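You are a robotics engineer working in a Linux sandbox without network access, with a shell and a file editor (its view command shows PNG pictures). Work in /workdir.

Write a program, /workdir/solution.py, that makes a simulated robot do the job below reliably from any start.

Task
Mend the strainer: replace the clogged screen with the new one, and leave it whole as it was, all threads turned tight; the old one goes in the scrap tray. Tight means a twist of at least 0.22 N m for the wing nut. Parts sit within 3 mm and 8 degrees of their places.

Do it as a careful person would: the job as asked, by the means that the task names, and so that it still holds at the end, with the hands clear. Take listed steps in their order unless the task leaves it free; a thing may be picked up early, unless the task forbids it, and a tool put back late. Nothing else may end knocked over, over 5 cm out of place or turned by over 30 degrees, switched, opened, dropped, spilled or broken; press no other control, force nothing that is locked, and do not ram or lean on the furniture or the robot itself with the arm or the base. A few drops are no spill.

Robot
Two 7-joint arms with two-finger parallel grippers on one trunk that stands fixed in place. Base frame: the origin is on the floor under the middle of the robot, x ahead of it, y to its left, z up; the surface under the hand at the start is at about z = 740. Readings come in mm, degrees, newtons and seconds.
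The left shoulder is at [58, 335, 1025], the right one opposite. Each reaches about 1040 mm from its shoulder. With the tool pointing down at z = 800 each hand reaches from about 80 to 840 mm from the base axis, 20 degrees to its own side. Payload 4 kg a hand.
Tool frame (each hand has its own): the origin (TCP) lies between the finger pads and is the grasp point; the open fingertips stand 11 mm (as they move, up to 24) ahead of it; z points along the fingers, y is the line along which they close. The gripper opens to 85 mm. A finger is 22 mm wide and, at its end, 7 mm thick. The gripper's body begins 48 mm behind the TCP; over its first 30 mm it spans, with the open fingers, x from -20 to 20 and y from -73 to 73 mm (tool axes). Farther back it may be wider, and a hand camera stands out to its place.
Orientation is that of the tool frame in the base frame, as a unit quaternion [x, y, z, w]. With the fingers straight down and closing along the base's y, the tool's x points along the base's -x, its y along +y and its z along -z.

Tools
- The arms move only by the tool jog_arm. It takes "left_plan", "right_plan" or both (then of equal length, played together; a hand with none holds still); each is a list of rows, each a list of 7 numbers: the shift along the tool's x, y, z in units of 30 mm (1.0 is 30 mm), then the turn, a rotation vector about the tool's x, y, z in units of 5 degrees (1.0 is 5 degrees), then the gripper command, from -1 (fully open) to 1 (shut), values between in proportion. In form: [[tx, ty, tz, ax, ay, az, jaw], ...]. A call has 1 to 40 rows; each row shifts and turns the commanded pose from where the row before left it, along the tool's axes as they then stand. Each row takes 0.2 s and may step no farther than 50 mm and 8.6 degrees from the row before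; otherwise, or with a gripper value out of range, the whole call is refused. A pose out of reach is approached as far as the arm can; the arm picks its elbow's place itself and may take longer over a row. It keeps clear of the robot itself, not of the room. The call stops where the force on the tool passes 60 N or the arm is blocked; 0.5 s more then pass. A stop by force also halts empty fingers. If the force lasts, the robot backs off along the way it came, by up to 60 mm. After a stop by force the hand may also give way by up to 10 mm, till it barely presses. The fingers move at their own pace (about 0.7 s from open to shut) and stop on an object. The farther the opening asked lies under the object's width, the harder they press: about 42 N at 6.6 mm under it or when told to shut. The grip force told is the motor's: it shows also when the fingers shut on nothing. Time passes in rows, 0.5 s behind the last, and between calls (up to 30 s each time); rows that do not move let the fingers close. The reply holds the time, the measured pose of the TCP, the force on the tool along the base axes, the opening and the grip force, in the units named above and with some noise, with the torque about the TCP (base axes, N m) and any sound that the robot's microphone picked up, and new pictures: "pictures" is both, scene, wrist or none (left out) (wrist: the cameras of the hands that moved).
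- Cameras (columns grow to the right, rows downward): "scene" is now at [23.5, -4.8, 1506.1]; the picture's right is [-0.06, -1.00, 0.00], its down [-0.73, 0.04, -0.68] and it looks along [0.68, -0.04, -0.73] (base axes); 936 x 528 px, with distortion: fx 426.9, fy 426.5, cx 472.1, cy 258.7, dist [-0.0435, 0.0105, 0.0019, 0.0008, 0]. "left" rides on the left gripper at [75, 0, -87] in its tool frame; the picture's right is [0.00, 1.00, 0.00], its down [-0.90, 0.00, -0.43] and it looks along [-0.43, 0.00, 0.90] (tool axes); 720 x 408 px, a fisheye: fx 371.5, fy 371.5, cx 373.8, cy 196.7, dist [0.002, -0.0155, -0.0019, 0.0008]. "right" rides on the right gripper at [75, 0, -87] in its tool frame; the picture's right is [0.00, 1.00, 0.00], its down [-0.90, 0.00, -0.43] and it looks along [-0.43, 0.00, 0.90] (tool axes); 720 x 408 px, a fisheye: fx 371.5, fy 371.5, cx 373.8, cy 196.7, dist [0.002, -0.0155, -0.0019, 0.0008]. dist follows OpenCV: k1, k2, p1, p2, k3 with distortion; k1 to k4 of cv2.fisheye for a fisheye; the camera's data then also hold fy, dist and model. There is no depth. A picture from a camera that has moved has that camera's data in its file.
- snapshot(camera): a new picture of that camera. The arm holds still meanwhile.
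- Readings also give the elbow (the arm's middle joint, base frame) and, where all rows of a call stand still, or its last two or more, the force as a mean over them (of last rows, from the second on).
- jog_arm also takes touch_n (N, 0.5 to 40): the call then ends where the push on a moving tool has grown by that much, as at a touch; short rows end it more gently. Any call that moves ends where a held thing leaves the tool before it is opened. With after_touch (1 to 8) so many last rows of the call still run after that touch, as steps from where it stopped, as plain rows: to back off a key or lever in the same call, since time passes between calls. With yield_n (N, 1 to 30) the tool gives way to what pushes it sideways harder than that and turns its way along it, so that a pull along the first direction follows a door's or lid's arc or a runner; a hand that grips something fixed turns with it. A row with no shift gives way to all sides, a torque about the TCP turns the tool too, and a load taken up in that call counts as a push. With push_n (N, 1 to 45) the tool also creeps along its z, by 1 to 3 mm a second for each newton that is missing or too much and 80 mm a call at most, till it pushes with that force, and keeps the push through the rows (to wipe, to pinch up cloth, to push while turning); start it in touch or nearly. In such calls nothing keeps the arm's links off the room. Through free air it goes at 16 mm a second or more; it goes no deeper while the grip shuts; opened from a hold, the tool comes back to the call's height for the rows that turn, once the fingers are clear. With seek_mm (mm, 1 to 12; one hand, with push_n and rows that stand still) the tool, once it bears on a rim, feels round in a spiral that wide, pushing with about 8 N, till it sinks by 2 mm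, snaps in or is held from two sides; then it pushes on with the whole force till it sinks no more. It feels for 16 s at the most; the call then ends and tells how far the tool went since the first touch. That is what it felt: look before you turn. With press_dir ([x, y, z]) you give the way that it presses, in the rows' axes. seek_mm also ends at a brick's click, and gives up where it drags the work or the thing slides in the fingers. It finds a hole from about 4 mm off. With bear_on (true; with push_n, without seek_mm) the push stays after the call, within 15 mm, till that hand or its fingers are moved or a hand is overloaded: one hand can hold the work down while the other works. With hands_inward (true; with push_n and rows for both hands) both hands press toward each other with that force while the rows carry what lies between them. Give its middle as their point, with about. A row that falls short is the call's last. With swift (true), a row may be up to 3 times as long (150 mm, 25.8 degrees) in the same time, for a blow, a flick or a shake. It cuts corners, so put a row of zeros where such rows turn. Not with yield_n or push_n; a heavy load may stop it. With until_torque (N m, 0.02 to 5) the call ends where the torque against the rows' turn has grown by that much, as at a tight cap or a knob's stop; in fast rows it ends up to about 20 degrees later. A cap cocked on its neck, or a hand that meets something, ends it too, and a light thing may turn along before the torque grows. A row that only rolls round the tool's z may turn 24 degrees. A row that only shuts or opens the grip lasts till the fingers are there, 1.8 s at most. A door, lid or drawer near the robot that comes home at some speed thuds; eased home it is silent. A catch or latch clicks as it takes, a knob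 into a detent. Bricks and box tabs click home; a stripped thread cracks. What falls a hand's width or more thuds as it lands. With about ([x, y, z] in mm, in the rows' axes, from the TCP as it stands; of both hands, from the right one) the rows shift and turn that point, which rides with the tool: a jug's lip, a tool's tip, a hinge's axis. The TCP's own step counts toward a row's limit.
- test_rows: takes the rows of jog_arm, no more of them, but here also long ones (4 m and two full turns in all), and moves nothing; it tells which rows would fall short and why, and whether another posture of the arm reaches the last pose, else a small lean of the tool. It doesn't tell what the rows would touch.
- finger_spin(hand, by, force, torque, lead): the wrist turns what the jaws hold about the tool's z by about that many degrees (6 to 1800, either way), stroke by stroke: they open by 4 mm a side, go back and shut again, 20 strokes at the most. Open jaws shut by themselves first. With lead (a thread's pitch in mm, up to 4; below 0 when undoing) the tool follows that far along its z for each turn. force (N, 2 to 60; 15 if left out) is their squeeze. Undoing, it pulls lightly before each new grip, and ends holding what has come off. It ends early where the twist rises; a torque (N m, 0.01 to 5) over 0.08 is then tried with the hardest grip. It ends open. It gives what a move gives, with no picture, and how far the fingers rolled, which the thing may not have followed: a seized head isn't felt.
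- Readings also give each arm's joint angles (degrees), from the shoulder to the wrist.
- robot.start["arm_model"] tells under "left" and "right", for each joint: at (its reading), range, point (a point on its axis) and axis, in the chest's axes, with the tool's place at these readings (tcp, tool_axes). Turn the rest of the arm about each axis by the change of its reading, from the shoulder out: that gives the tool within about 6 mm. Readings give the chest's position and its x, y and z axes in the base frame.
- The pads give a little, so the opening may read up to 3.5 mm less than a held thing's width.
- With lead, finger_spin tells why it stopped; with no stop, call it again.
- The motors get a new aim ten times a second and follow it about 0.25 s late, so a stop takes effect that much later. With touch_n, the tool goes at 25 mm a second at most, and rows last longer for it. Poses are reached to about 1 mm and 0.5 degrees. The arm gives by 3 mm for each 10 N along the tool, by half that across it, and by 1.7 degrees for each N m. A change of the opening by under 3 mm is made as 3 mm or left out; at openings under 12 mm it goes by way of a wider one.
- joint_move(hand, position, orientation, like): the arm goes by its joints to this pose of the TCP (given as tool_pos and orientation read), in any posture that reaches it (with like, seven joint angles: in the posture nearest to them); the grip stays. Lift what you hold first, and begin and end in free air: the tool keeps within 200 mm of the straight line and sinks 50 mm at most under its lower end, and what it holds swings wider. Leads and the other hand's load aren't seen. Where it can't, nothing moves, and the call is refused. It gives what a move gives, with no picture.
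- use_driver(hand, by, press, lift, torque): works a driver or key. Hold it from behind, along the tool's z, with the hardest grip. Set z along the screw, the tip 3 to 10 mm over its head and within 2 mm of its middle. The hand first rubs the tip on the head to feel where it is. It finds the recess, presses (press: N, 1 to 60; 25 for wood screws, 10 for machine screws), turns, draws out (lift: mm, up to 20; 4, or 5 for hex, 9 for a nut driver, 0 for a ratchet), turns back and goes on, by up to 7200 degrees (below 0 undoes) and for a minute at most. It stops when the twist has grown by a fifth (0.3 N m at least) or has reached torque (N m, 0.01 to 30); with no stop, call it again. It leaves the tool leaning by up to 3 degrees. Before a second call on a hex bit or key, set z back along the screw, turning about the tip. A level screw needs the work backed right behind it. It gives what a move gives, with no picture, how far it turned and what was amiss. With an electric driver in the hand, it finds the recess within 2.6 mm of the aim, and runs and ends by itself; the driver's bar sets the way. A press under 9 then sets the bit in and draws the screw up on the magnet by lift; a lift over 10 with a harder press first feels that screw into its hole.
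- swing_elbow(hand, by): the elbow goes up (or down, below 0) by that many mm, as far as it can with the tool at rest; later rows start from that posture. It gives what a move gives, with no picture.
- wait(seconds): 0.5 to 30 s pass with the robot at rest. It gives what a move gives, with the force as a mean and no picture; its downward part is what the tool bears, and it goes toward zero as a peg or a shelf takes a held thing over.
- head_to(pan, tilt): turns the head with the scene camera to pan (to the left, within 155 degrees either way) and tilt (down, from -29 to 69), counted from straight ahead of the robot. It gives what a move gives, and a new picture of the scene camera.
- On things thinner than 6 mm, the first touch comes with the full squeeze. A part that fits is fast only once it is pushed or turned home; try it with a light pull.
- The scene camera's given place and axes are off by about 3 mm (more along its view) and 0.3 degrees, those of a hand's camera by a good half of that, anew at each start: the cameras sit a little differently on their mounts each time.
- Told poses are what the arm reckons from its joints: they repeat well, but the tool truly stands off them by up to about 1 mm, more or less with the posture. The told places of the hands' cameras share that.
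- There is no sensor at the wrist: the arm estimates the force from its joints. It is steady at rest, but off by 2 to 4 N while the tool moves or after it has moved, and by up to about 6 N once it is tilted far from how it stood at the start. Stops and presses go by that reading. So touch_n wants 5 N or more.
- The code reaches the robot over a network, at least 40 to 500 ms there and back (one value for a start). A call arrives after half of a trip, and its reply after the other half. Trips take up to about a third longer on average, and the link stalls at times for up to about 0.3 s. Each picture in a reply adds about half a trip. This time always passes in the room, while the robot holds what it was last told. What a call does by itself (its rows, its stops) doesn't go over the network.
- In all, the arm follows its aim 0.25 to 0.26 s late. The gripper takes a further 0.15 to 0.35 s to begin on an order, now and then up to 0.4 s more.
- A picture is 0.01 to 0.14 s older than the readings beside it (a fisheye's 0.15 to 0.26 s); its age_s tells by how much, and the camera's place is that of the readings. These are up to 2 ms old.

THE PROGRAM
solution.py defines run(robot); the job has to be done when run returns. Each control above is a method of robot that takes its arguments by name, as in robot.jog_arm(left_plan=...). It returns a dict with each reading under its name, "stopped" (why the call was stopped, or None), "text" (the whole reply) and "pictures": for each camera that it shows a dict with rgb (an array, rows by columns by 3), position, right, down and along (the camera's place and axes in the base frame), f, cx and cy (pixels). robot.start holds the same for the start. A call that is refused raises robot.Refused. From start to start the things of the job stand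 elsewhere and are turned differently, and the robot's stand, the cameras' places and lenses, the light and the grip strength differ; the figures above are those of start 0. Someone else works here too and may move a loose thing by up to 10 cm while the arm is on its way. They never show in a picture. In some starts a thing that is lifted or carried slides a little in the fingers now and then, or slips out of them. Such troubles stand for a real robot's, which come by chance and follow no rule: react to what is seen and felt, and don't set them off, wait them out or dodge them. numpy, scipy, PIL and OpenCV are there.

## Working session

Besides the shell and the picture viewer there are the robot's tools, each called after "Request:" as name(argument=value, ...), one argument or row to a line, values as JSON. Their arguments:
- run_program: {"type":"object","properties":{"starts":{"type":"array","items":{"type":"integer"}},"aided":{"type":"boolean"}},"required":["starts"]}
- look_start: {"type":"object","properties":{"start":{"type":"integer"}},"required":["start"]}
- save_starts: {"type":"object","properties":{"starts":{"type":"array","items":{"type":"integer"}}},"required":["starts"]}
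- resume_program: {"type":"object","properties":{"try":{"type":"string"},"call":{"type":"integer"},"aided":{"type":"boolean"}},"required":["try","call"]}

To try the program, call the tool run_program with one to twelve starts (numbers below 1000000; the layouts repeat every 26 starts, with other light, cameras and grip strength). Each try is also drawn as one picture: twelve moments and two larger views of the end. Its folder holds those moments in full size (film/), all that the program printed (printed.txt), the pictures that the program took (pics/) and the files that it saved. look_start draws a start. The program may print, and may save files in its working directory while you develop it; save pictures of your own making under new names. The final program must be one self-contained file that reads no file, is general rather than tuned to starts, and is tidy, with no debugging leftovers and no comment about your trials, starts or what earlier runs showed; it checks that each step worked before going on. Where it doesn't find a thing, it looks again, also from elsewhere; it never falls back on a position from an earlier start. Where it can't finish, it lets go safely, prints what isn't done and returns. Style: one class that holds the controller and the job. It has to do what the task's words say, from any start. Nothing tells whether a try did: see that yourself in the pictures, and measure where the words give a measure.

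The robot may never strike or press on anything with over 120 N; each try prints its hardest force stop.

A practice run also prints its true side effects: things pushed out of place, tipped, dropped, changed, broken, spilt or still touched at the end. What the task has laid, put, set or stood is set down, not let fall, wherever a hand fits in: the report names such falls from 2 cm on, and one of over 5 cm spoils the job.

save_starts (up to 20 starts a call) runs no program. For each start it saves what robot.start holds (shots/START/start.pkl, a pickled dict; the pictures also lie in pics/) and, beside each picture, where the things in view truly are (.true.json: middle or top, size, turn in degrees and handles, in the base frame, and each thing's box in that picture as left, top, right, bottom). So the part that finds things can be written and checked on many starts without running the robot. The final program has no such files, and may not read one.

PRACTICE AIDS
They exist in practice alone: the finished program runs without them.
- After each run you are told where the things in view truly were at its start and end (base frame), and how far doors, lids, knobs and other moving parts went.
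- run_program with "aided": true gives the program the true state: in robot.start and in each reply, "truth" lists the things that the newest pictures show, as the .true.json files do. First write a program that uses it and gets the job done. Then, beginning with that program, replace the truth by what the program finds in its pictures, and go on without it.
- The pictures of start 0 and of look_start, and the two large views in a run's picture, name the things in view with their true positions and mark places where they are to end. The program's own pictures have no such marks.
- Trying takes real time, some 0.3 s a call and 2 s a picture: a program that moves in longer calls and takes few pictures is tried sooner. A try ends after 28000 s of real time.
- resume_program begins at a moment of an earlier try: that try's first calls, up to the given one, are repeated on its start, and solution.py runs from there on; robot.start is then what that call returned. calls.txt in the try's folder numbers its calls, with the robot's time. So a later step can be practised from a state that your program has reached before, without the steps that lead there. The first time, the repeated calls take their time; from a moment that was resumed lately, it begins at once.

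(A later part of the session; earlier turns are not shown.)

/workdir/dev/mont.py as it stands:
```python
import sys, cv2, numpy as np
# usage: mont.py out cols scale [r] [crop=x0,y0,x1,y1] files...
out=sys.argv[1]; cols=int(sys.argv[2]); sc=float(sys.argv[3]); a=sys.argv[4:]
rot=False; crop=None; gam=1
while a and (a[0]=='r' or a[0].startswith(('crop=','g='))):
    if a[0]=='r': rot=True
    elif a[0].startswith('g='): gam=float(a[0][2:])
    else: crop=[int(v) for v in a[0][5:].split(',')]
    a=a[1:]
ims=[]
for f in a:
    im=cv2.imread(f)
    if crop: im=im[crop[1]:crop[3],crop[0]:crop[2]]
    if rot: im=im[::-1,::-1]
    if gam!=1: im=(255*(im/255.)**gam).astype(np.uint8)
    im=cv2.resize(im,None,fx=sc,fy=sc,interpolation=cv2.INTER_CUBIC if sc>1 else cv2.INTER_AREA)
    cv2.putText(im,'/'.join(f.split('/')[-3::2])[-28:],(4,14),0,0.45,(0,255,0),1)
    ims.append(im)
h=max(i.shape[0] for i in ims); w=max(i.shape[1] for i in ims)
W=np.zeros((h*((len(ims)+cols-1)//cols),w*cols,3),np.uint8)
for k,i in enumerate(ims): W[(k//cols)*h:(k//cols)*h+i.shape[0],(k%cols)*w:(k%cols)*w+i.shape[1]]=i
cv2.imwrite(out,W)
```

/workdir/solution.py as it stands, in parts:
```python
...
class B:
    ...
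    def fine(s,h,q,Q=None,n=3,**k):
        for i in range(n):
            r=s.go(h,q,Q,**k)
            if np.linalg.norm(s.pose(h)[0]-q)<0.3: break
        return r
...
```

View /workdir/pics/b.png

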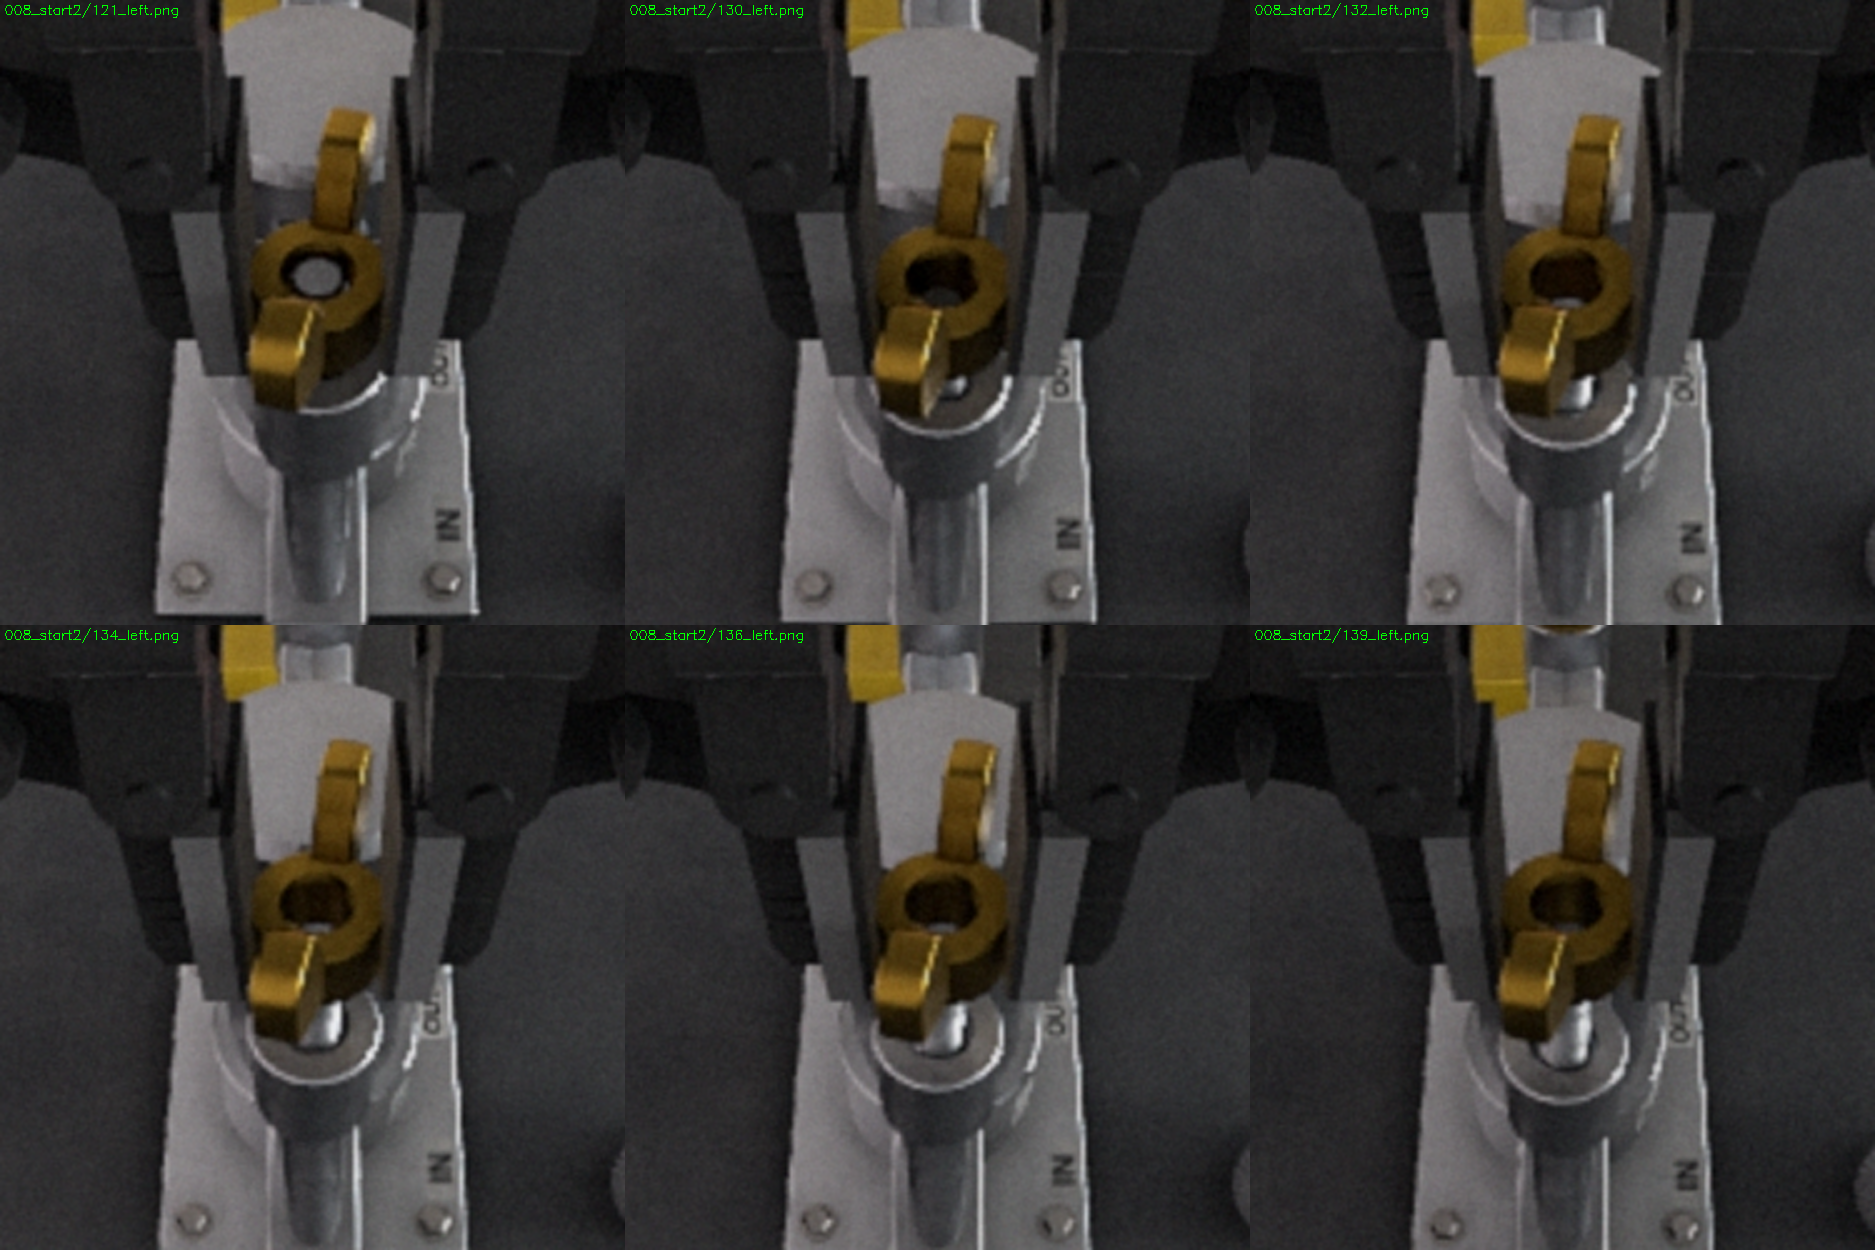

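```bash
cd /workdir; python3 - <<'EOF'
import pickle,numpy as np
for s in range(26):
    d=pickle.load(open(f'shots/{s}/start.pkl','rb'))
    c=d['pictures']
    print(s,d['left_tool_pos'],d['left_orientation'][:1],d['left_joint angles'][6],d['right_tool_pos'],d['right_orientation'][:1],d['right_joint angles'][6],d['head pan, tilt'],c['scene']['f'],c['left']['f'],c['right']['f'],c['left']['model'],c['left']['rgb'].shape[:2], np.round(np.array(c['left']['position'])-d['left_tool_pos'],0))
EOF
cat > dev/base.py <<'EOF'
import numpy as np, cv2, pickle
from scipy.spatial.transform import Rotation as Rot
np.set_printoptions(precision=2, suppress=True, linewidth=200)
DOWN = np.array([[-1.,0,0],[0,1,0],[0,0,-1]])
def ori(yaw=0., lean=(0,0)):
    # lean: horizontal direction in which the fingers point, its length in degrees
    return (Rot.from_rotvec([lean[1],-lean[0],0],degrees=True)*Rot.from_euler('z',yaw,degrees=True)).as_matrix()@DOWN
def angles(R,near):
    z=R[:,2]; n=np.hypot(z[0],z[1]); lean=z[:2]/max(n,1e-9)*np.degrees(np.arctan2(n,-z[2]))
    M=ori(0,lean).T@R
    yaw=-np.degrees(np.arctan2(M[1,0],M[0,0]))
    return near+(yaw-near+180)%360-180, lean
def jaw_of(w): return float(np.clip(1-2*w/85.,-1,1))
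class B:
    def __init__(s, robot):
        s.r=robot; s.last=robot.start; s.jaw={h:jaw_of(robot.start[h+'_grip_width']) if robot.start[h+'_gripper_force']<5 else 1.0 for h in('left','right')}; s.n=0
        s.cmd={}
        for h,sg in(('left',1),('right',-1)):
            s.sync(h,sg*(150-s.last[h+'_joint angles'][6]))
    def sync(s,h,near=None):
        p,R=s.pose(h); y,l=angles(R,s.cmd[h][3] if near is None else near)
        s.cmd[h]=np.array([*p,y,*l])
    def pose(s,h):
        return np.array(s.last[h+'_tool_pos'],float), Rot.from_quat(s.last[h+'_orientation']).as_matrix()
    def take(s,r,h=None,tag=''):
        if 'left_tool_pos' in r or 'right_tool_pos' in r: s.last={**s.last,**r}
        if h:
            p,R=s.pose(h); y,l=angles(R,s.cmd[h][3])
            print(f"[{tag}] t={r.get('time')} {h[0]} p={p} y={y:.1f} l={l.round(1)} F={s.last[h+'_wrist_force']} T={s.last[h+'_wrist_torque']} w={s.last[h+'_grip_width']} gf={s.last[h+'_gripper_force']} J={[int(v) for v in s.last[h+'_joint angles']]} {(r['stopped'] or '')[:90]}")
            ex=[l for l in r['text'].split('\n') if not l.startswith(('left_','right_','time','chest','head pan','stopped')) and 'joints allow' not in l]
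            if ex: print('    ',ex)
        return r
    def rows(s,h,g,step=40.,turn=8.):
        a=s.cmd[h]; d=g-a
        if np.abs(d[[0,1,2,4,5]]).max()<1e-6: turn=22.5
        n=int(max(1,np.ceil(np.linalg.norm(d[:3])/step),np.ceil((abs(d[3])+np.linalg.norm(d[4:]))/turn)))
        out=[]
        for i in range(n):
            u=a+d*i/n; v=a+d*(i+1)/n; R=ori(u[3],u[4:]); Q=ori(v[3],v[4:])
            out.append([round(float(x),6) for x in [*(R.T@(v-u)[:3]/30),*(Rot.from_matrix(R.T@Q).as_rotvec(degrees=True)/5),s.jaw[h]]])
        s.cmd[h]=g
        return out
    def go(s,h,p=None,yaw=None,lean=None,w=None,step=40.,turn=8.,tag='go',still=0,**k):
        g=s.cmd[h].copy()
        if p is not None: g[:3]=p
        if yaw is not None: g[3]=yaw
        if lean is not None: g[4:]=lean
        if w is not None: s.jaw[h]=jaw_of(w)
        rows=s.rows(h,g,step,turn)+[[0,0,0,0,0,0,s.jaw[h]]]*still
        while rows:
            r=s.take(s.r.jog_arm(**{h+'_plan':rows[:40]},**k),h,tag); rows=rows[40:]
            if r['stopped'] or 'out of reach' in r['text'] or 'push_n' in k: s.sync(h); break
        return r
    def by(s,h,d,**k):
        return s.go(h,s.cmd[h][:3]+np.array(d,float),**k)
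    def grip(s,h,w,n=1,**k):
        s.jaw[h]=jaw_of(w)
        return s.take(s.r.jog_arm(**{h+'_plan':[[0,0,0,0,0,0,s.jaw[h]]]*n},**k),h,'grip')
    def snap(s,c,name=None):
        r=s.r.snapshot(camera=c); s.take(r)
        if name is not None: truth(r,name)
        return r['pictures'][c]
    def cam_at(s,h,target,dist,yaw,lean=(0,0),**k):
        Q=ori(yaw,lean); al=Q@np.array([-0.43,0,0.903])
        c=np.array(target,float)-al*dist
        return s.go(h,c-Q@np.array([75,0,-87.]),yaw,lean,**k)
def truth(r,name=''):
    for t in r.get('truth',[]):
        if name in t['name']: print('      T',t['name'],t.get('centre'),t.get('size'),'yaw',t.get('yaw'),'tilt',t.get('tilt'),t.get('foot_top_z'))
EOF
cat > dev/e4.py <<'EOF'
def run(robot):
    b=B(robot); h='left'
    b.go(h,[450,250,956],180)
    b.go(h,[450,250,775])
    b.by(h,[0,0,-20],step=2,touch_n=5)
    b.grip(h,40)
    b.by(h,[0,0,40]); b.snap(h,'nut')
    b.go(h,[420,300,1000],90)
    h='right'
    b.go(h,[630,-72,980],-270,w=54)
    b.go(h,[630,-72,928])
    for i in range(16):
        b.grip(h,0)
        b.go(h,yaw=-90)
        z=b.pose(h)[0][2]
        if i>=9:
            r=b.by(h,[0,0,4],still=1,tag='pull')
            if b.pose(h)[0][2]-z>2: print('FREE?',i); break
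            b.by(h,[0,0,-4])
        b.grip(h,54)
        b.go(h,yaw=-270)
        b.by(h,[0,0,0.625])
    b.by(h,[0,0,20],step=5)
    b.snap(h,'nut')
    b.go(h,[450,-200,956],-180)
    b.go(h,[450,-200,775])
    b.by(h,[0,0,-20],step=2,touch_n=5)
    b.grip(h,40)
    b.by(h,[0,0,40]); b.snap(h,'nut')
    b.go(h,[420,-300,1000],-90)
    h='left'
    b.go(h,[630,-10,980],90,(0,-20),w=85)
    b.snap(h,'')
    b.go(h,[630,-10,890])
    b.snap(h)
    b.grip(h,0)
    b.snap(h)
    b.by(h,[0,0,30],step=4,still=3)
    b.snap(h,'')
    b.by(h,[0,0,80],step=8,still=3)
    b.snap(h,'')
    b.by(h,[-100,150,0])
    b.snap('scene','')
    b.cam_at('right',[630,-10,860],200,0,(20,0))
    b.snap('right','')
EOF
cat dev/base.py dev/e4.py > solution.py
```

```text
0 [407.8, 212.3, 1160.2] [0.0] 150.7 [418.4, -189.0, 1133.6] [0.0] 145.9 [-3.5, 47.0] 426.9 371.5 371.5 fisheye (408, 720) [-74.  -0.  87.]
1 [438.1, 140.2, 1139.1] [0.0] 146.7 [357.2, -118.7, 1190.9] [0.0] 144.1 [4.2, 49.5] 466.5 371.5 371.5 fisheye (408, 720) [-76.  -1.  87.]
2 [363.8, 97.0, 1150.8] [0.0] 142.0 [402.7, -221.9, 1177.5] [0.0] 152.5 [-2.9, 49.9] 422.5 371.5 371.5 fisheye (408, 720) [-76.   0.  88.]
3 [391.1, 242.5, 1136.2] [0.0] 161.7 [358.1, -115.7, 1166.2] [0.0] 144.2 [-1.5, 47.4] 450.2 371.5 371.5 fisheye (408, 720) [-74.   0.  87.]
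4 [437.6, 140.6, 1136.4] [0.0] 145.1 [414.0, -200.0, 1152.7] [0.0] 151.1 [-11.8, 52.3] 463.6 371.5 371.5 fisheye (408, 720) [-75.   1.  87.]
5 [398.3, 230.5, 1133.5] [0.0] 151.4 [443.0, -121.4, 1126.5] [0.0] 145.0 [2.3, 48.4] 392.7 371.5 371.5 fisheye (408, 720) [-75.  -1.  87.]
6 [391.0, 242.0, 1164.7] [0.0] 163.7 [362.7, -96.8, 1148.3] [-0.001] 142.6 [0.9, 45.0] 406.9 371.5 371.5 fisheye (408, 720) [-74.  -0.  88.]
7 [378.9, 260.7, 1195.6] [-0.001] 167.1 [356.8, -119.5, 1151.1] [0.0] 144.8 [2.2, 46.1] 387.7 371.5 371.5 fisheye (408, 720) [-76.   0.  88.]
8 [360.5, 107.3, 1172.4] [0.001] 142.8 [403.5, -220.2, 1147.4] [0.0] 147.0 [2.8, 47.5] 406.2 371.5 371.5 fisheye (408, 720) [-74.   0.  87.]
9 [306.6, 217.1, 1212.1] [0.0] 153.2 [439.5, -134.9, 1131.2] [0.001] 144.3 [20.3, 52.0] 401.2 371.5 371.5 fisheye (408, 720) [-74.   0.  87.]
10 [418.6, 189.9, 1138.7] [0.0] 150.9 [423.6, -178.5, 1149.4] [0.0] 150.4 [-11.8, 47.6] 414.3 371.5 371.5 fisheye (408, 720) [-74.  -1.  88.]
11 [452.6, 78.9, 1081.5] [0.0] 141.5 [310.3, -212.9, 1205.9] [0.0] 150.6 [-6.8, 50.3] 409.1 371.5 371.5 fisheye (408, 720) [-76.   1.  87.]
12 [432.8, 154.8, 1135.6] [0.001] 145.1 [389.2, -246.6, 1141.7] [0.001] 140.3 [-28.5, 60.2] 376.8 371.5 371.5 fisheye (408, 720) [-75.  -1.  87.]
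13 [329.2, 181.6, 1207.1] [0.0] 151.5 [444.7, -117.5, 1121.1] [0.0] 142.4 [-2.7, 47.4] 391.9 371.5 371.5 fisheye (408, 720) [-76.  -1.  87.]
14 [430.7, 161.3, 1148.7] [0.0] 150.9 [359.1, -112.7, 1179.9] [0.001] 143.3 [-7.0, 49.2] 355.4 371.5 371.5 fisheye (408, 720) [-76.   0.  88.]
15 [401.0, 224.9, 1155.5] [0.0] 154.0 [365.6, -90.2, 1162.7] [0.001] 141.7 [1.4, 49.0] 346.3 371.5 371.5 fisheye (408, 720) [-75.  -1.  88.]
16 [355.5, 122.7, 1162.1] [0.001] 144.6 [414.9, -200.3, 1158.4] [0.0] 150.7 [4.9, 60.2] 385.2 371.5 371.5 fisheye (408, 720) [-75.  -0.  87.]
17 [333.2, 174.6, 1204.3] [0.0] 150.7 [430.9, -161.6, 1120.7] [0.001] 146.5 [-7.9, 51.4] 405.6 371.5 371.5 fisheye (408, 720) [-76.  -0.  88.]
18 [447.0, 105.9, 1125.7] [0.001] 143.6 [415.8, -196.2, 1165.0] [0.0] 152.7 [-12.4, 46.8] 369.5 371.5 371.5 fisheye (408, 720) [-75.  -1.  88.]
19 [412.2, 203.6, 1115.0] [0.0] 144.3 [436.7, -144.4, 1081.4] [0.0] 141.6 [10.1, 47.6] 347.3 371.5 371.5 fisheye (408, 720) [-76.   1.  88.]
20 [385.5, 251.1, 1124.8] [0.0] 131.0 [450.7, -89.5, 1110.6] [0.001] 142.4 [4.1, 48.9] 377.8 371.5 371.5 fisheye (408, 720) [-75.   1.  88.]
21 [416.4, 196.2, 1136.1] [0.0] 146.3 [429.6, -163.7, 1124.0] [0.0] 147.6 [-1.0, 49.4] 350.7 371.5 371.5 fisheye (408, 720) [-74.   0.  88.]
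22 [429.9, 163.2, 1134.8] [0.0] 147.5 [348.3, -142.2, 1188.2] [0.001] 147.1 [-8.3, 47.0] 355.1 371.5 371.5 fisheye (408, 720) [-75.   1.  88.]
23 [404.5, 363.5, 1167.5] [0.0] 152.1 [453.1, -79.9, 1117.6] [0.001] 143.1 [14.2, 46.1] 341.3 371.5 371.5 fisheye (408, 720) [-75.  -1.  87.]
24 [390.4, 243.0, 1134.1] [0.0] 159.9 [438.7, -137.4, 1132.0] [0.001] 143.1 [9.9, 45.5] 410.7 371.5 371.5 fisheye (408, 720) [-75.   1.  88.]
25 [354.3, 127.0, 1155.7] [0.001] 144.6 [336.8, -167.2, 1184.8] [0.0] 149.8 [-3.5, 50.0] 445.1 371.5 371.5 fisheye (408, 720) [-76.  -0.  88.]
```

Request:
resume_program(
  try="runs/008_start2",
  call=113,
  aided=true,
)

```text
start 2: the program ran to its end; ended at 371 s after 101 calls; force stops 0; side effects: strainer housing is still touched; picture: runs/009_start2/film.png
truly, at the start (base frame, mm): new screen middle [509.0, 27.0, 783.0], turned -159.0 degrees; strainer housing middle [630.0, -10.0, 847.0], turned -90.0 degrees; wing nut middle [630.0, 52.0, 914.0], turned -90.0 degrees; wing nut middle [630.0, -72.0, 914.0], turned -90.0 degrees; scrap tray top [680.0, -270.0, 744.0], turned -90.0 degrees
truly, at the end (base frame, mm): new screen middle [509.0, 27.0, 783.0], turned -159.0 degrees; screen gasket middle [630.0, -10.0, 871.0], turned -90.0 degrees; strainer housing middle [532.0, 143.0, 952.0], turned -92.0 degrees; wing nut middle [449.0, 250.0, 752.0], turned -14.0 degrees; wing nut middle [449.0, -201.0, 752.0], turned -4.0 degrees; clogged screen middle [630.0, -10.0, 835.0], turned -90.0 degrees; scrap tray top [680.0, -270.0, 744.0], turned -90.0 degrees; scrap tray middle [680.0, -270.0, 757.0], turned -90.0 degrees
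.0]
      T scrap tray None [144.0, 104.0] yaw -90.0 tilt None None
      T scrap tray [680.0, -270.0, 757.0] [150.0, 110.0, 35.0] yaw -90.0 tilt 0 [740.0, 775.0]
[go] t=364.5 l p=[ 632.8   -7.8 1001. ] y=90.5 l=[  0.  -20.3] F=[0.7, 0.6, -5.6] T=[-0.04, 0.02, -0.05] w=53.9 gf=32.9 J=[28, 46, 16, 48, -31, 81, 76] 
      T new screen [509.0, 27.0, 783.0] [39.0, 39.0, 87.0] yaw -159.0 tilt 0 [740.0, 827.0]
      T strainer housing [633.0, -6.0, 953.0] [146.0, 54.0, 110.0] yaw -92.0 tilt 0 [897.0, 1008.0]
      T wing nut [449.0, -201.0, 752.0] [44.0, 19.0, 24.0] yaw -4.0 tilt 0 [740.0, 764.0]
      T scrap tray None [144.0, 104.0] yaw -90.0 tilt None None
      T scrap tray [680.0, -270.0, 757.0] [150.0, 110.0, 35.0] yaw -90.0 tilt 0 [740.0, 775.0]
[go] t=366.5 l p=[ 531.2  141.4 1001.8] y=90.3 l=[ -0.  -20.4] F=[-0.2, -1.1, -4.1] T=[0.16, -0.05, 0.02] w=53.9 gf=32.5 J=[21, 26, 17, 85, -29, 70, 94] 
      T new screen [509.0, 27.0, 783.0] [39.0, 39.0, 87.0] yaw -159.0 tilt 0 [740.0, 827.0]
      T screen gasket [630.0, -10.0, 871.0] [39.0, 39.0, 9.0] yaw -90.0 tilt 0 [867.0, 876.0]
      T strainer housing [532.0, 143.0, 953.0] [146.0, 54.0, 110.0] yaw -92.0 tilt 0 [898.0, 1008.0]
      T wing nut [449.0, 250.0, 752.0] [44.0, 19.0, 24.0] yaw -14.0 tilt 0 [740.0, 764.0]
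      T wing nut [449.0, -201.0, 752.0] [44.0, 19.0, 24.0] yaw -4.0 tilt 0 [740.0, 764.0]
      T clogged screen [630.0, -10.0, 835.0] [39.0, 39.0, 87.0] yaw -90.0 tilt 0 [792.0, 879.0]
      T scrap tray None [144.0, 104.0] yaw -90.0 tilt None None
      T scrap tray [680.0, -270.0, 757.0] [150.0, 110.0, 35.0] yaw -90.0 tilt 0 [740.0, 775.0]
[go] t=370.3 r p=[587.2 -10.  944.2] y=0.0 l=[20.1 -0.1] F=[0.6, -0.3, 1.4] T=[-0.07, 0.42, 0.03] w=39.9 gf=0.0 J=[3, 58, -78, 78, 77, 82, 100] 
      T new screen [509.0, 27.0, 783.0] [39.0, 39.0, 87.0] yaw -159.0 tilt 0 [740.0, 827.0]
      T screen gasket [630.0, -10.0, 871.0] [39.0, 39.0, 9.0] yaw -90.0 tilt 0 [867.0, 876.0]
      T strainer housing [532.0, 143.0, 952.0] [146.0, 54.0, 110.0] yaw -92.0 tilt 0 [897.0, 1008.0]
      T wing nut [449.0, 250.0, 752.0] [44.0, 19.0, 24.0] yaw -14.0 tilt 0 [740.0, 764.0]
      T wing nut [449.0, -201.0, 752.0] [44.0, 19.0, 24.0] yaw -4.0 tilt 0 [740.0, 764.0]
      T clogged screen [630.0, -10.0, 835.0] [39.0, 39.0, 87.0] yaw -90.0 tilt 0 [792.0, 879.0]
      T scrap tray None [144.0, 104.0] yaw -90.0 tilt None None
      T scrap tray [680.0, -270.0, 757.0] [150.0, 110.0, 35.0] yaw -90.0 tilt 0 [740.0, 775.0]
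```

```bash
cd /workdir; R=runs/009_start2; grep -v '      T' $R/printed.txt | cut -c1-150 | (head -7; echo ...; tail -n 20 ); grep FREE $R/printed.txt; tail -18 $R/calls.txt | tr '\n' ';'; ls -tr $R/pics/*.png | sort | tail -8;  python3 dev/mont.py pics/b.png 2 1.3 r $(ls $R/pics/*{left,right}.png | sort | tail -6)
```

```text
[go] t=185.5 l p=[450.4 250.  955.7] y=179.7 l=[-0.2  0.2] F=[0.7, -1.9, 1.2] T=[0.44, 0.0, 0.07] w=18.5 gf=33.4 J=[49, 22, 51, 104, -19, 63, 10] 
[go] t=187.2 l p=[449.9 251.  774.9] y=179.8 l=[-0.2  0.2] F=[0.5, -0.4, 1.7] T=[0.27, 0.11, 0.09] w=18.5 gf=32.6 J=[36, 41, 36, 116, -41, 36, 27] 
[go] t=189.2 l p=[449.5 250.5 765.7] y=179.8 l=[-0.2  0.2] F=[0.2, -0.1, 2.6] T=[0.1, 0.05, 0.02] w=18.5 gf=33.0 J=[36, 41, 35, 116, -42, 35, 28] stop
[grip] t=190.5 l p=[449.5 250.5 765.6] y=179.8 l=[-0.2  0.2] F=[0.6, -0.2, 2.0] T=[0.1, 0.05, -0.01] w=40.2 gf=0.1 J=[36, 42, 35, 116, -42, 35, 28] 
[go] t=191.4 l p=[449.7 250.2 806.2] y=179.8 l=[-0.1  0.2] F=[-0.5, 0.2, 1.4] T=[0.06, -0.04, 0.0] w=40.2 gf=0.0 J=[39, 37, 39, 115, -36, 40, 24] 
[go] t=194.7 l p=[ 420.6  300.4 1000.6] y=90.3 l=[-0.3 -0.2] F=[0.7, 0.1, 0.6] T=[0.35, 0.05, 0.17] w=40.2 gf=0.0 J=[28, 10, 28, 104, -5, 66, 91] 
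[go] t=202.2 r p=[630.2 -71.8 981.4] y=-269.8 l=[ 0.2 -0.1] F=[0.0, -0.6, 0.1] T=[0.03, 0.23, 0.11] w=54.2 gf=0.0 J=[27, 47, 9, 45, -6, 87, -110] 
...
[go] t=330.6 r p=[629.6 -72.2 935.6] y=-269.8 l=[0.3 0.2] F=[-0.1, 0.2, 0.8] T=[-0.05, 0.17, 0.16] w=53.9 gf=0.0 J=[46, 58, 65, 54, -50, 91, -89] 
[go] t=331.5 r p=[629.6 -72.6 936.5] y=-269.7 l=[0.3 0.2] F=[-0.2, 0.2, 1.2] T=[0.01, 0.24, 0.08] w=53.9 gf=0.1 J=[46, 58, 65, 54, -50, 91, -89] 
[grip] t=332.9 r p=[629.8 -72.5 936.5] y=-269.7 l=[0.4 0.2] F=[1.0, 0.2, 1.3] T=[0.0, 0.25, 0.07] w=18.9 gf=33.3 J=[46, 58, 65, 53, -50, 91, -89] 
[go] t=336.1 r p=[630.  -71.7 936.7] y=-89.5 l=[-0.   0.3] F=[0.5, 3.9, 2.7] T=[0.02, 0.15, 0.22] w=18.9 gf=32.5 J=[4, 61, -65, 50, 52, 91, 42] 
[pull] t=337.2 r p=[629.9 -71.9 939.1] y=-89.6 l=[-0.1  0.4] F=[1.1, 3.1, 0.2] T=[0.04, 0.15, 0.06] w=18.9 gf=33.2 J=[4, 61, -65, 49, 52, 91, 42] 
FREE? 12
[go] t=338.7 r p=[629.7 -71.8 960.9] y=-89.8 l=[-0.1  0.2] F=[0.6, -0.4, -1.0] T=[0.07, 0.34, -0.01] w=18.9 gf=32.7 J=[5, 59, -64, 47, 51, 94, 43] 
[go] t=342.0 r p=[ 449.7 -200.6  957.8] y=-180.1 l=[0.1 0.1] F=[1.0, -0.1, -1.1] T=[0.03, 0.33, -0.09] w=18.9 gf=33.5 J=[-20, 29, -57, 99, 27, 65, -45
[go] t=343.8 r p=[ 448.8 -200.6  775.9] y=-179.9 l=[-0.   0.1] F=[1.2, 1.0, -0.1] T=[-0.12, 0.26, 0.04] w=18.9 gf=32.5 J=[-9, 45, -41, 112, 46, 40, -6
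[go] t=345.8 r p=[ 449.7 -200.6  766.8] y=-179.9 l=[-0.   0.1] F=[0.4, -0.3, 2.4] T=[-0.03, 0.3, -0.05] w=18.9 gf=32.9 J=[-8, 46, -40, 112, 47, 39, -6
[grip] t=347.3 r p=[ 449.7 -200.6  766.7] y=-179.9 l=[-0.   0.1] F=[0.6, -0.1, 1.8] T=[-0.03, 0.3, -0.04] w=39.9 gf=0.0 J=[-8, 46, -40, 112, 47, 39, -
[go] t=348.1 r p=[ 450.1 -200.6  807.4] y=-179.9 l=[0.2 0.1] F=[1.0, 0.2, -0.2] T=[-0.21, 0.24, -0.05] w=39.9 gf=0.1 J=[-11, 42, -44, 110, 42, 44, -57
[go] t=351.5 r p=[ 419.5 -300.5 1000.1] y=-90.0 l=[0.1 0.2] F=[1.0, 0.1, 1.0] T=[-0.11, 0.27, 0.0] w=39.9 gf=0.1 J=[-50, 40, -92, 102, 40, 81, 40] 
[go] t=354.2 l p=[632.7  -8.8 981.5] y=90.6 l=[  0. -20.] F=[-0.4, 1.1, 0.7] T=[-0.17, 0.09, -0.03] w=85.0 gf=0.1 J=[29, 47, 17, 51, -32, 78, 77] 
[go] t=355.7 l p=[632.1  -8.4 892.3] y=90.5 l=[  0.1 -20.2] F=[-0.6, 0.1, 1.0] T=[0.17, 0.11, 0.19] w=85.0 gf=0.0 J=[28, 50, 15, 61, -33, 66, 82] 
[grip] t=357.9 l p=[630.8  -8.4 892.4] y=90.5 l=[ -0.2 -20.4] F=[-3.6, 1.4, 2.1] T=[0.26, 0.25, 0.44] w=53.9 gf=32.5 J=[28, 50, 14, 61, -33, 66, 83] 
[go] t=361.0 l p=[631.2  -8.5 919.7] y=90.3 l=[ -0.3 -20.2] F=[-2.7, 2.1, -4.7] T=[0.02, 0.01, -0.03] w=53.9 gf=32.8 J=[29, 49, 16, 58, -34, 70, 81] 
[go] t=364.5 l p=[ 632.8   -7.8 1001. ] y=90.5 l=[  0.  -20.3] F=[0.7, 0.6, -5.6] T=[-0.04, 0.02, -0.05] w=53.9 gf=32.9 J=[28, 46, 16, 48, -31, 81, 76
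[go] t=366.5 l p=[ 531.2  141.4 1001.8] y=90.3 l=[ -0.  -20.4] F=[-0.2, -1.1, -4.1] T=[0.16, -0.05, 0.02] w=53.9 gf=32.5 J=[21, 26, 17, 85, -29, 70, 9
[go] t=370.3 r p=[587.2 -10.  944.2] y=0.0 l=[20.1 -0.1] F=[0.6, -0.3, 1.4] T=[-0.07, 0.42, 0.03] w=39.9 gf=0.0 J=[3, 58, -78, 78, 77, 82, 100] 
FREE? 12
197 347.3 s jog_arm;198 348.1 s jog_arm;199 348.3 s snapshot;200 351.5 s jog_arm;201 354.2 s jog_arm;202 354.3 s snapshot;203 355.7 s jog_arm;204 355.8 s snapshot;205 357.9 s jog_arm;206 358.0 s snapshot;207 361.0 s jog_arm;208 361.2 s snapshot;209 364.5 s jog_arm;210 364.7 s snapshot;211 366.5 s jog_arm;212 366.6 s snapshot;213 370.3 s jog_arm;214 370.5 s snapshot;runs/009_start2/pics/238_right.png
runs/009_start2/pics/242_left.png
runs/009_start2/pics/244_left.png
runs/009_start2/pics/246_left.png
runs/009_start2/pics/248_left.png
runs/009_start2/pics/250_left.png
runs/009_start2/pics/252_scene.png
runs/009_start2/pics/254_right.png
```

View /workdir/pics/b.png

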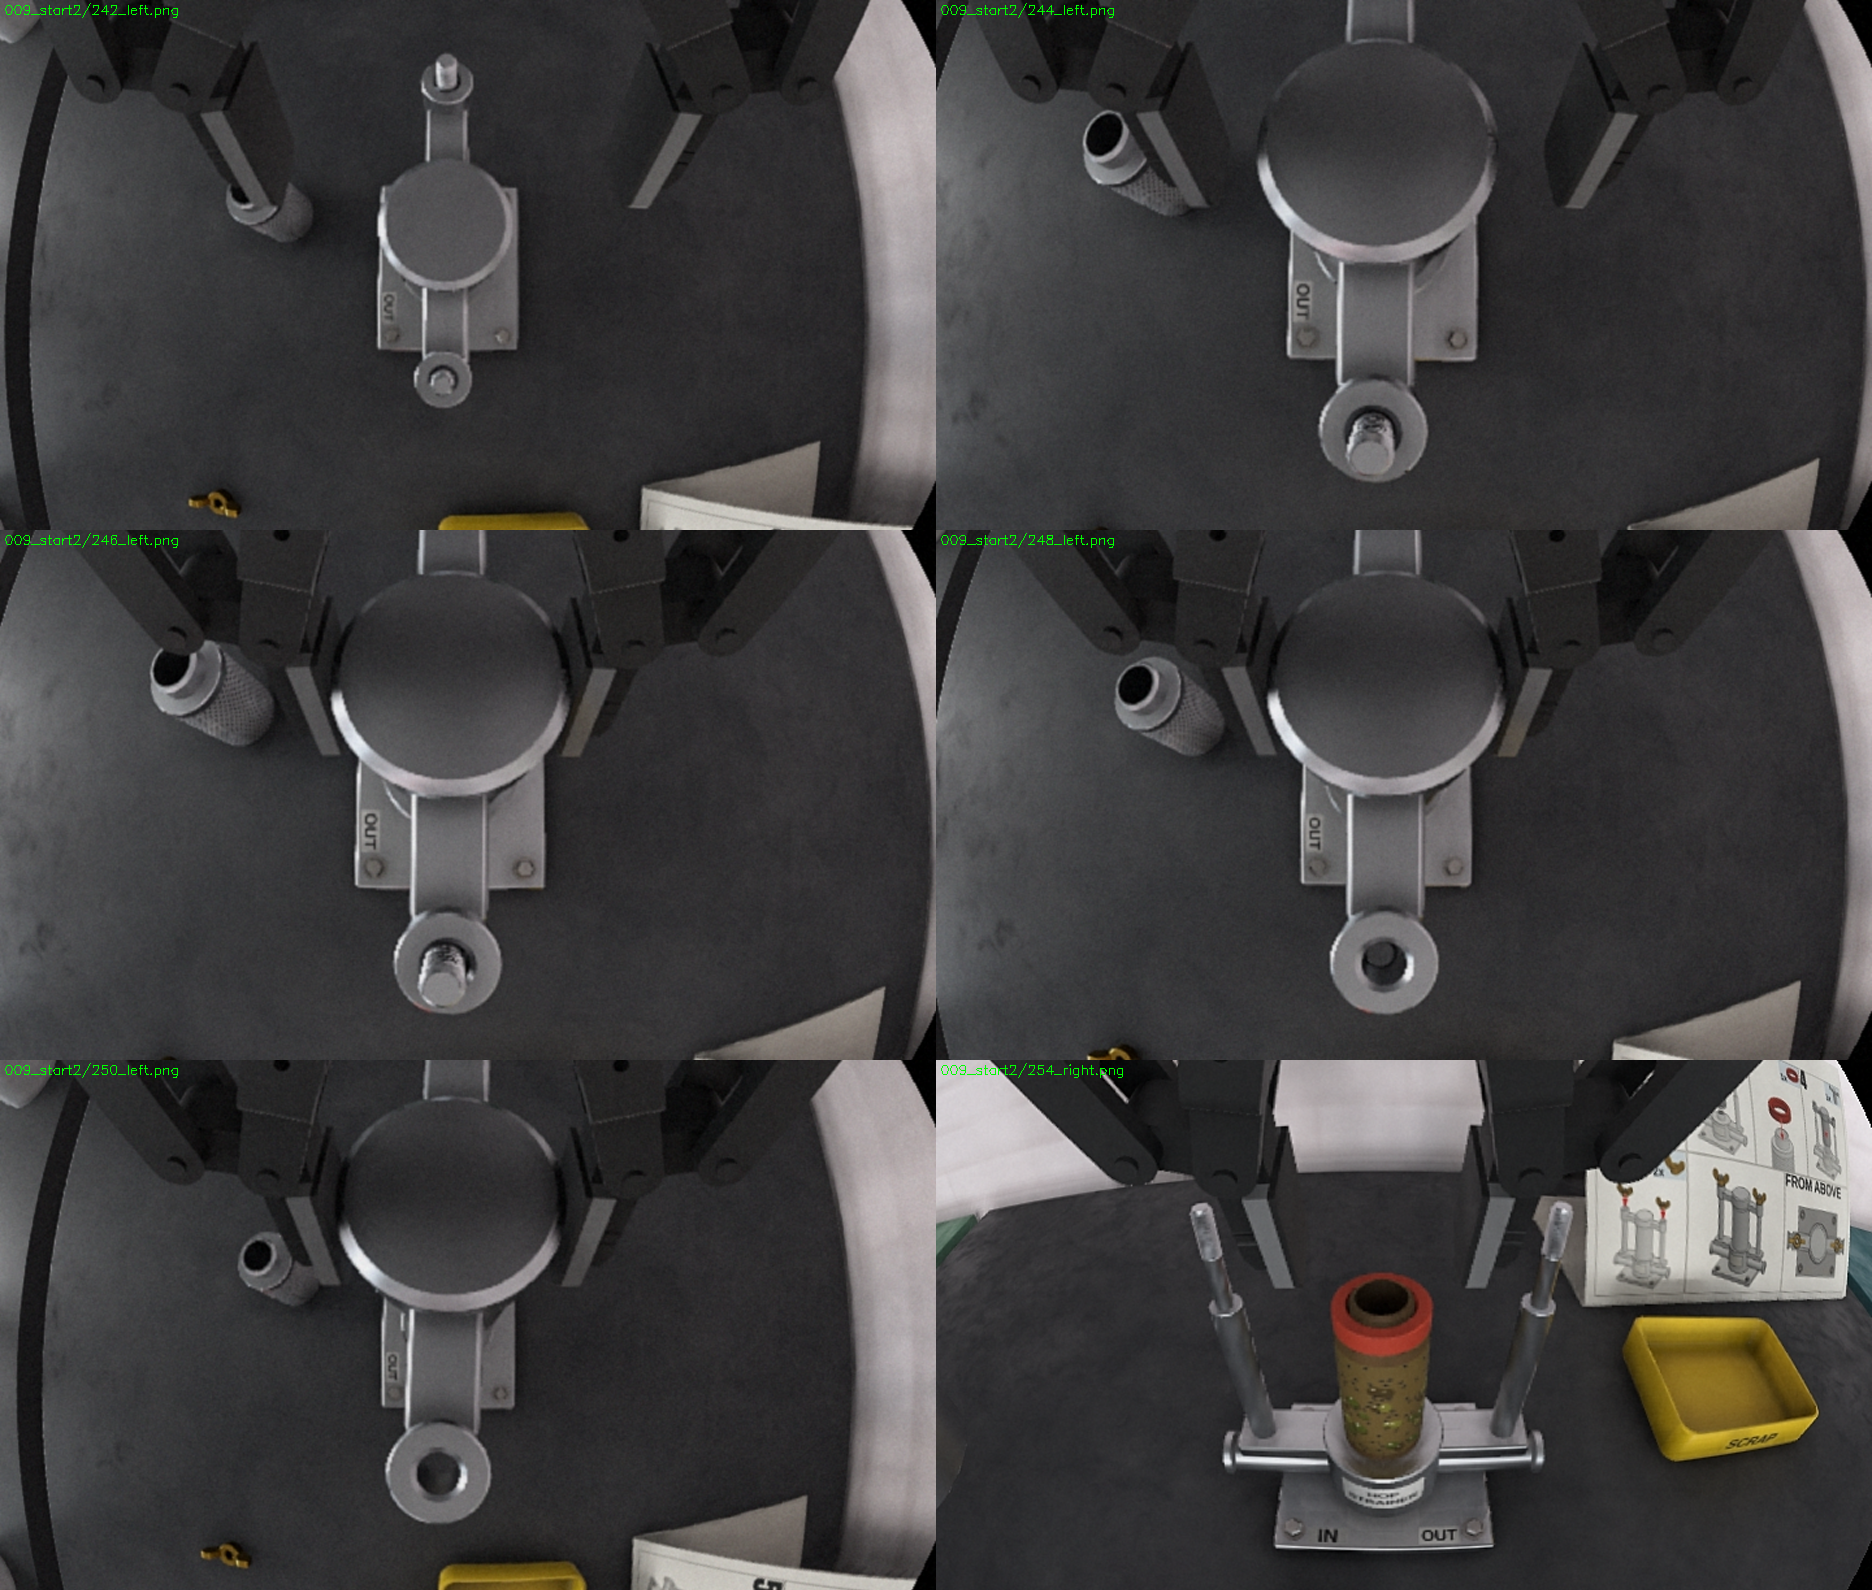

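```bash
cd /workdir; python3 - <<'EOF'
s=open('dev/base.py').read()
s=s.replace("    def by(s,h,d,**k):","""    def fine(s,h,p,yaw=None,lean=None,**k):
        s.go(h,p,yaw,lean,**k); g=s.cmd[h].copy(); s.sync(h)
        return s.go(h,g[:3],g[3],g[4:],tag='fine')
    def by(s,h,d,**k):""")
open('dev/base.py','w').write(s)
EOF
cat > dev/e5.py <<'EOF'
def run(robot):
    b=B(robot); h='left'
    b.cmd['left'][3]=90; b.sync('left'); b.cmd['right'][3]=0; b.sync('right')
    b.go(h,[400,100,1000])
    b.fine(h,[400,100,860])
    b.by(h,[0,0,-30],step=2,touch_n=8)
    b.grip(h,85)
    b.by(h,[0,0,80]); b.snap(h,'hous')
    b.go(h,[400,330,1050],90,(0,0))
    h='right'
    b.fine(h,[630,-10,940],-45,(0,0),w=55); b.snap(h,'gasket')
    b.fine(h,[630,-10,891.5]); b.snap(h)
    b.grip(h,37); b.snap(h,'gasket')
    b.by(h,[0,0,6],step=2,still=2); b.snap(h,'gasket')
    b.by(h,[0,0,20],step=4,still=2); b.snap(h,'gasket')
    b.by(h,[0,0,40])
    b.go(h,[530,-130,950])
    b.go(h,[530,-130,775]); b.snap(h,'gasket')
    b.by(h,[0,0,-20],step=2,touch_n=5)
    b.grip(h,55)
    b.by(h,[0,0,50]); b.snap(h,'gasket')
    b.by(h,[0,0,130])
    b.fine(h,[630,-10,940],-45,(0,0),w=55); b.snap(h)
    b.fine(h,[630,-10,872]); b.snap(h)
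    b.grip(h,0)
    b.by(h,[0,0,6],step=2,still=2); b.snap(h,'clog')
    b.by(h,[0,0,30],step=4,still=2); b.snap(h,'clog')
    b.by(h,[-60,0,0])
    b.go(h,[570,-270,900])
    b.fine(h,[680,-270,870])
    b.by(h,[0,0,-60],step=4,touch_n=5)
    b.grip(h,55)
    b.by(h,[0,0,60]); b.snap(h,'clog')
    b.cam_at(h,[630,-10,800],200,0,(20,0)); b.snap(h,'')
EOF
cat dev/base.py dev/e5.py > solution.py
```

```text
(no output)
```

Request:
resume_program(
  try="runs/009_start2",
  call=214,
  aided=true,
)

```text
start 2: the program ran to its end; ended at 436 s after 50 calls; force stops 0; side effects: none; picture: runs/010_start2/film.png
truly, at the start (base frame, mm): new screen middle [509.0, 27.0, 783.0], turned -159.0 degrees; strainer housing middle [630.0, -10.0, 847.0], turned -90.0 degrees; wing nut middle [630.0, 52.0, 914.0], turned -90.0 degrees; wing nut middle [630.0, -72.0, 914.0], turned -90.0 degrees; scrap tray top [680.0, -270.0, 744.0], turned -90.0 degrees
truly, at the end (base frame, mm): new screen middle [509.0, 27.0, 783.0], turned -159.0 degrees; screen gasket middle [531.0, -129.0, 744.0], turned -90.0 degrees; strainer housing middle [401.0, 97.0, 795.0], turned -90.0 degrees; wing nut middle [449.0, 250.0, 752.0], turned -14.0 degrees; wing nut middle [449.0, -201.0, 752.0], turned -4.0 degrees; clogged screen middle [680.0, -271.0, 787.0], turned -90.0 degrees; scrap tray top [680.0, -270.0, 744.0], turned -90.0 degrees; scrap tray middle [680.0, -270.0, 757.0], turned -90.0 degrees; leaflet middle [893.0, -383.0, 873.0], turned -86.0 degrees
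2, 0.6, -0.1] T=[-0.17, 0.29, -0.1] w=38.5 gf=32.7 J=[11, 68, -72, 43, 62, 94, 82] 
      T clogged screen [630.0, -10.0, 871.0] [39.0, 39.0, 87.0] yaw -90.0 tilt 0 [828.0, 915.0]
[go] t=421.8 r p=[570.9  -9.2 908.1] y=-45.0 l=[-0.   0.3] F=[1.8, 1.1, -0.2] T=[-0.15, 0.5, 0.06] w=38.5 gf=32.5 J=[6, 64, -75, 60, 61, 90, 70] 
[go] t=424.0 r p=[ 571.5 -270.   900.5] y=-44.9 l=[-0.4  0.3] F=[0.8, 1.1, -0.1] T=[-0.25, 0.16, -0.04] w=38.5 gf=32.8 J=[-28, 62, -81, 82, 60, 86, 84] 
[go] t=425.2 r p=[ 681.  -269.3  869.1] y=-44.9 l=[-0.5  0.1] F=[0.3, 0.6, 0.2] T=[-0.03, 0.22, 0.19] w=38.5 gf=32.9 J=[-17, 70, -76, 56, 65, 90, 98] 
[fine] t=426.1 r p=[ 680.2 -270.1  871. ] y=-44.9 l=[0.3 0.1] F=[0.3, -0.4, -0.4] T=[0.0, 0.24, -0.07] w=38.5 gf=32.8 J=[-18, 69, -76, 57, 65, 89, 98] 
[go] t=429.7 r p=[ 680.5 -270.1  823.3] y=-44.9 l=[0.2 0.2] F=[0.9, 1.1, 2.0] T=[-0.37, 0.26, -0.06] w=38.5 gf=32.7 J=[-18, 72, -73, 60, 66, 84, 96] stopped in row 14 (right hand): the force on the tool changed by as much as was asked; the
[grip] t=431.7 r p=[ 680.5 -270.2  823.4] y=-44.9 l=[0.2 0.2] F=[0.9, 1.1, 1.5] T=[-0.4, 0.24, -0.04] w=55.6 gf=0.0 J=[-18, 72, -73, 60, 66, 84, 96] 
[go] t=432.8 r p=[ 679.8 -269.9  883.7] y=-44.8 l=[0.1 0.3] F=[0.8, 0.1, 0.4] T=[-0.1, 0.36, -0.05] w=55.6 gf=0.0 J=[-17, 68, -74, 56, 63, 89, 99] 
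      T clogged screen [680.0, -271.0, 787.0] [39.0, 39.0, 87.0] yaw -90.0 tilt 0 [744.0, 831.0]
[go] t=435.7 r p=[ 647.1 -121.1  902.2] y=-7.0 l=[ 25.1 -13.9] F=[0.0, -8.1, -2.8] T=[-0.01, 0.26, 0.28] w=53.9 gf=0.1 J=[-1, 63, -74, 81, 89, 87, 96] stopped in row 9 (right hand): the arm was blocked (hand on something outside); the comman
     ['stops so far: 1']
      T new screen [509.0, 27.0, 783.0] [39.0, 39.0, 87.0] yaw -159.0 tilt 0 [740.0, 827.0]
      T screen gasket [531.0, -129.0, 744.0] [39.0, 39.0, 9.0] yaw -90.0 tilt 0 [740.0, 749.0]
      T strainer housing [401.0, 97.0, 795.0] [146.0, 54.0, 110.0] yaw -90.0 tilt 0 [740.0, 850.0]
      T wing nut [449.0, 250.0, 752.0] [44.0, 19.0, 24.0] yaw -14.0 tilt 0 [740.0, 764.0]
      T wing nut [449.0, -201.0, 752.0] [44.0, 19.0, 24.0] yaw -4.0 tilt 0 [740.0, 764.0]
      T clogged screen [680.0, -271.0, 787.0] [39.0, 39.0, 87.0] yaw -90.0 tilt 0 [744.0, 831.0]
      T scrap tray None [144.0, 104.0] yaw -90.0 tilt None None
      T scrap tray [680.0, -270.0, 757.0] [150.0, 110.0, 35.0] yaw -90.0 tilt 0 [740.0, 775.0]
      T leaflet [893.0, -383.0, 873.0] [420.0, 193.0, 265.0] yaw -86.0 tilt 0 [740.0, 1005.0]
```

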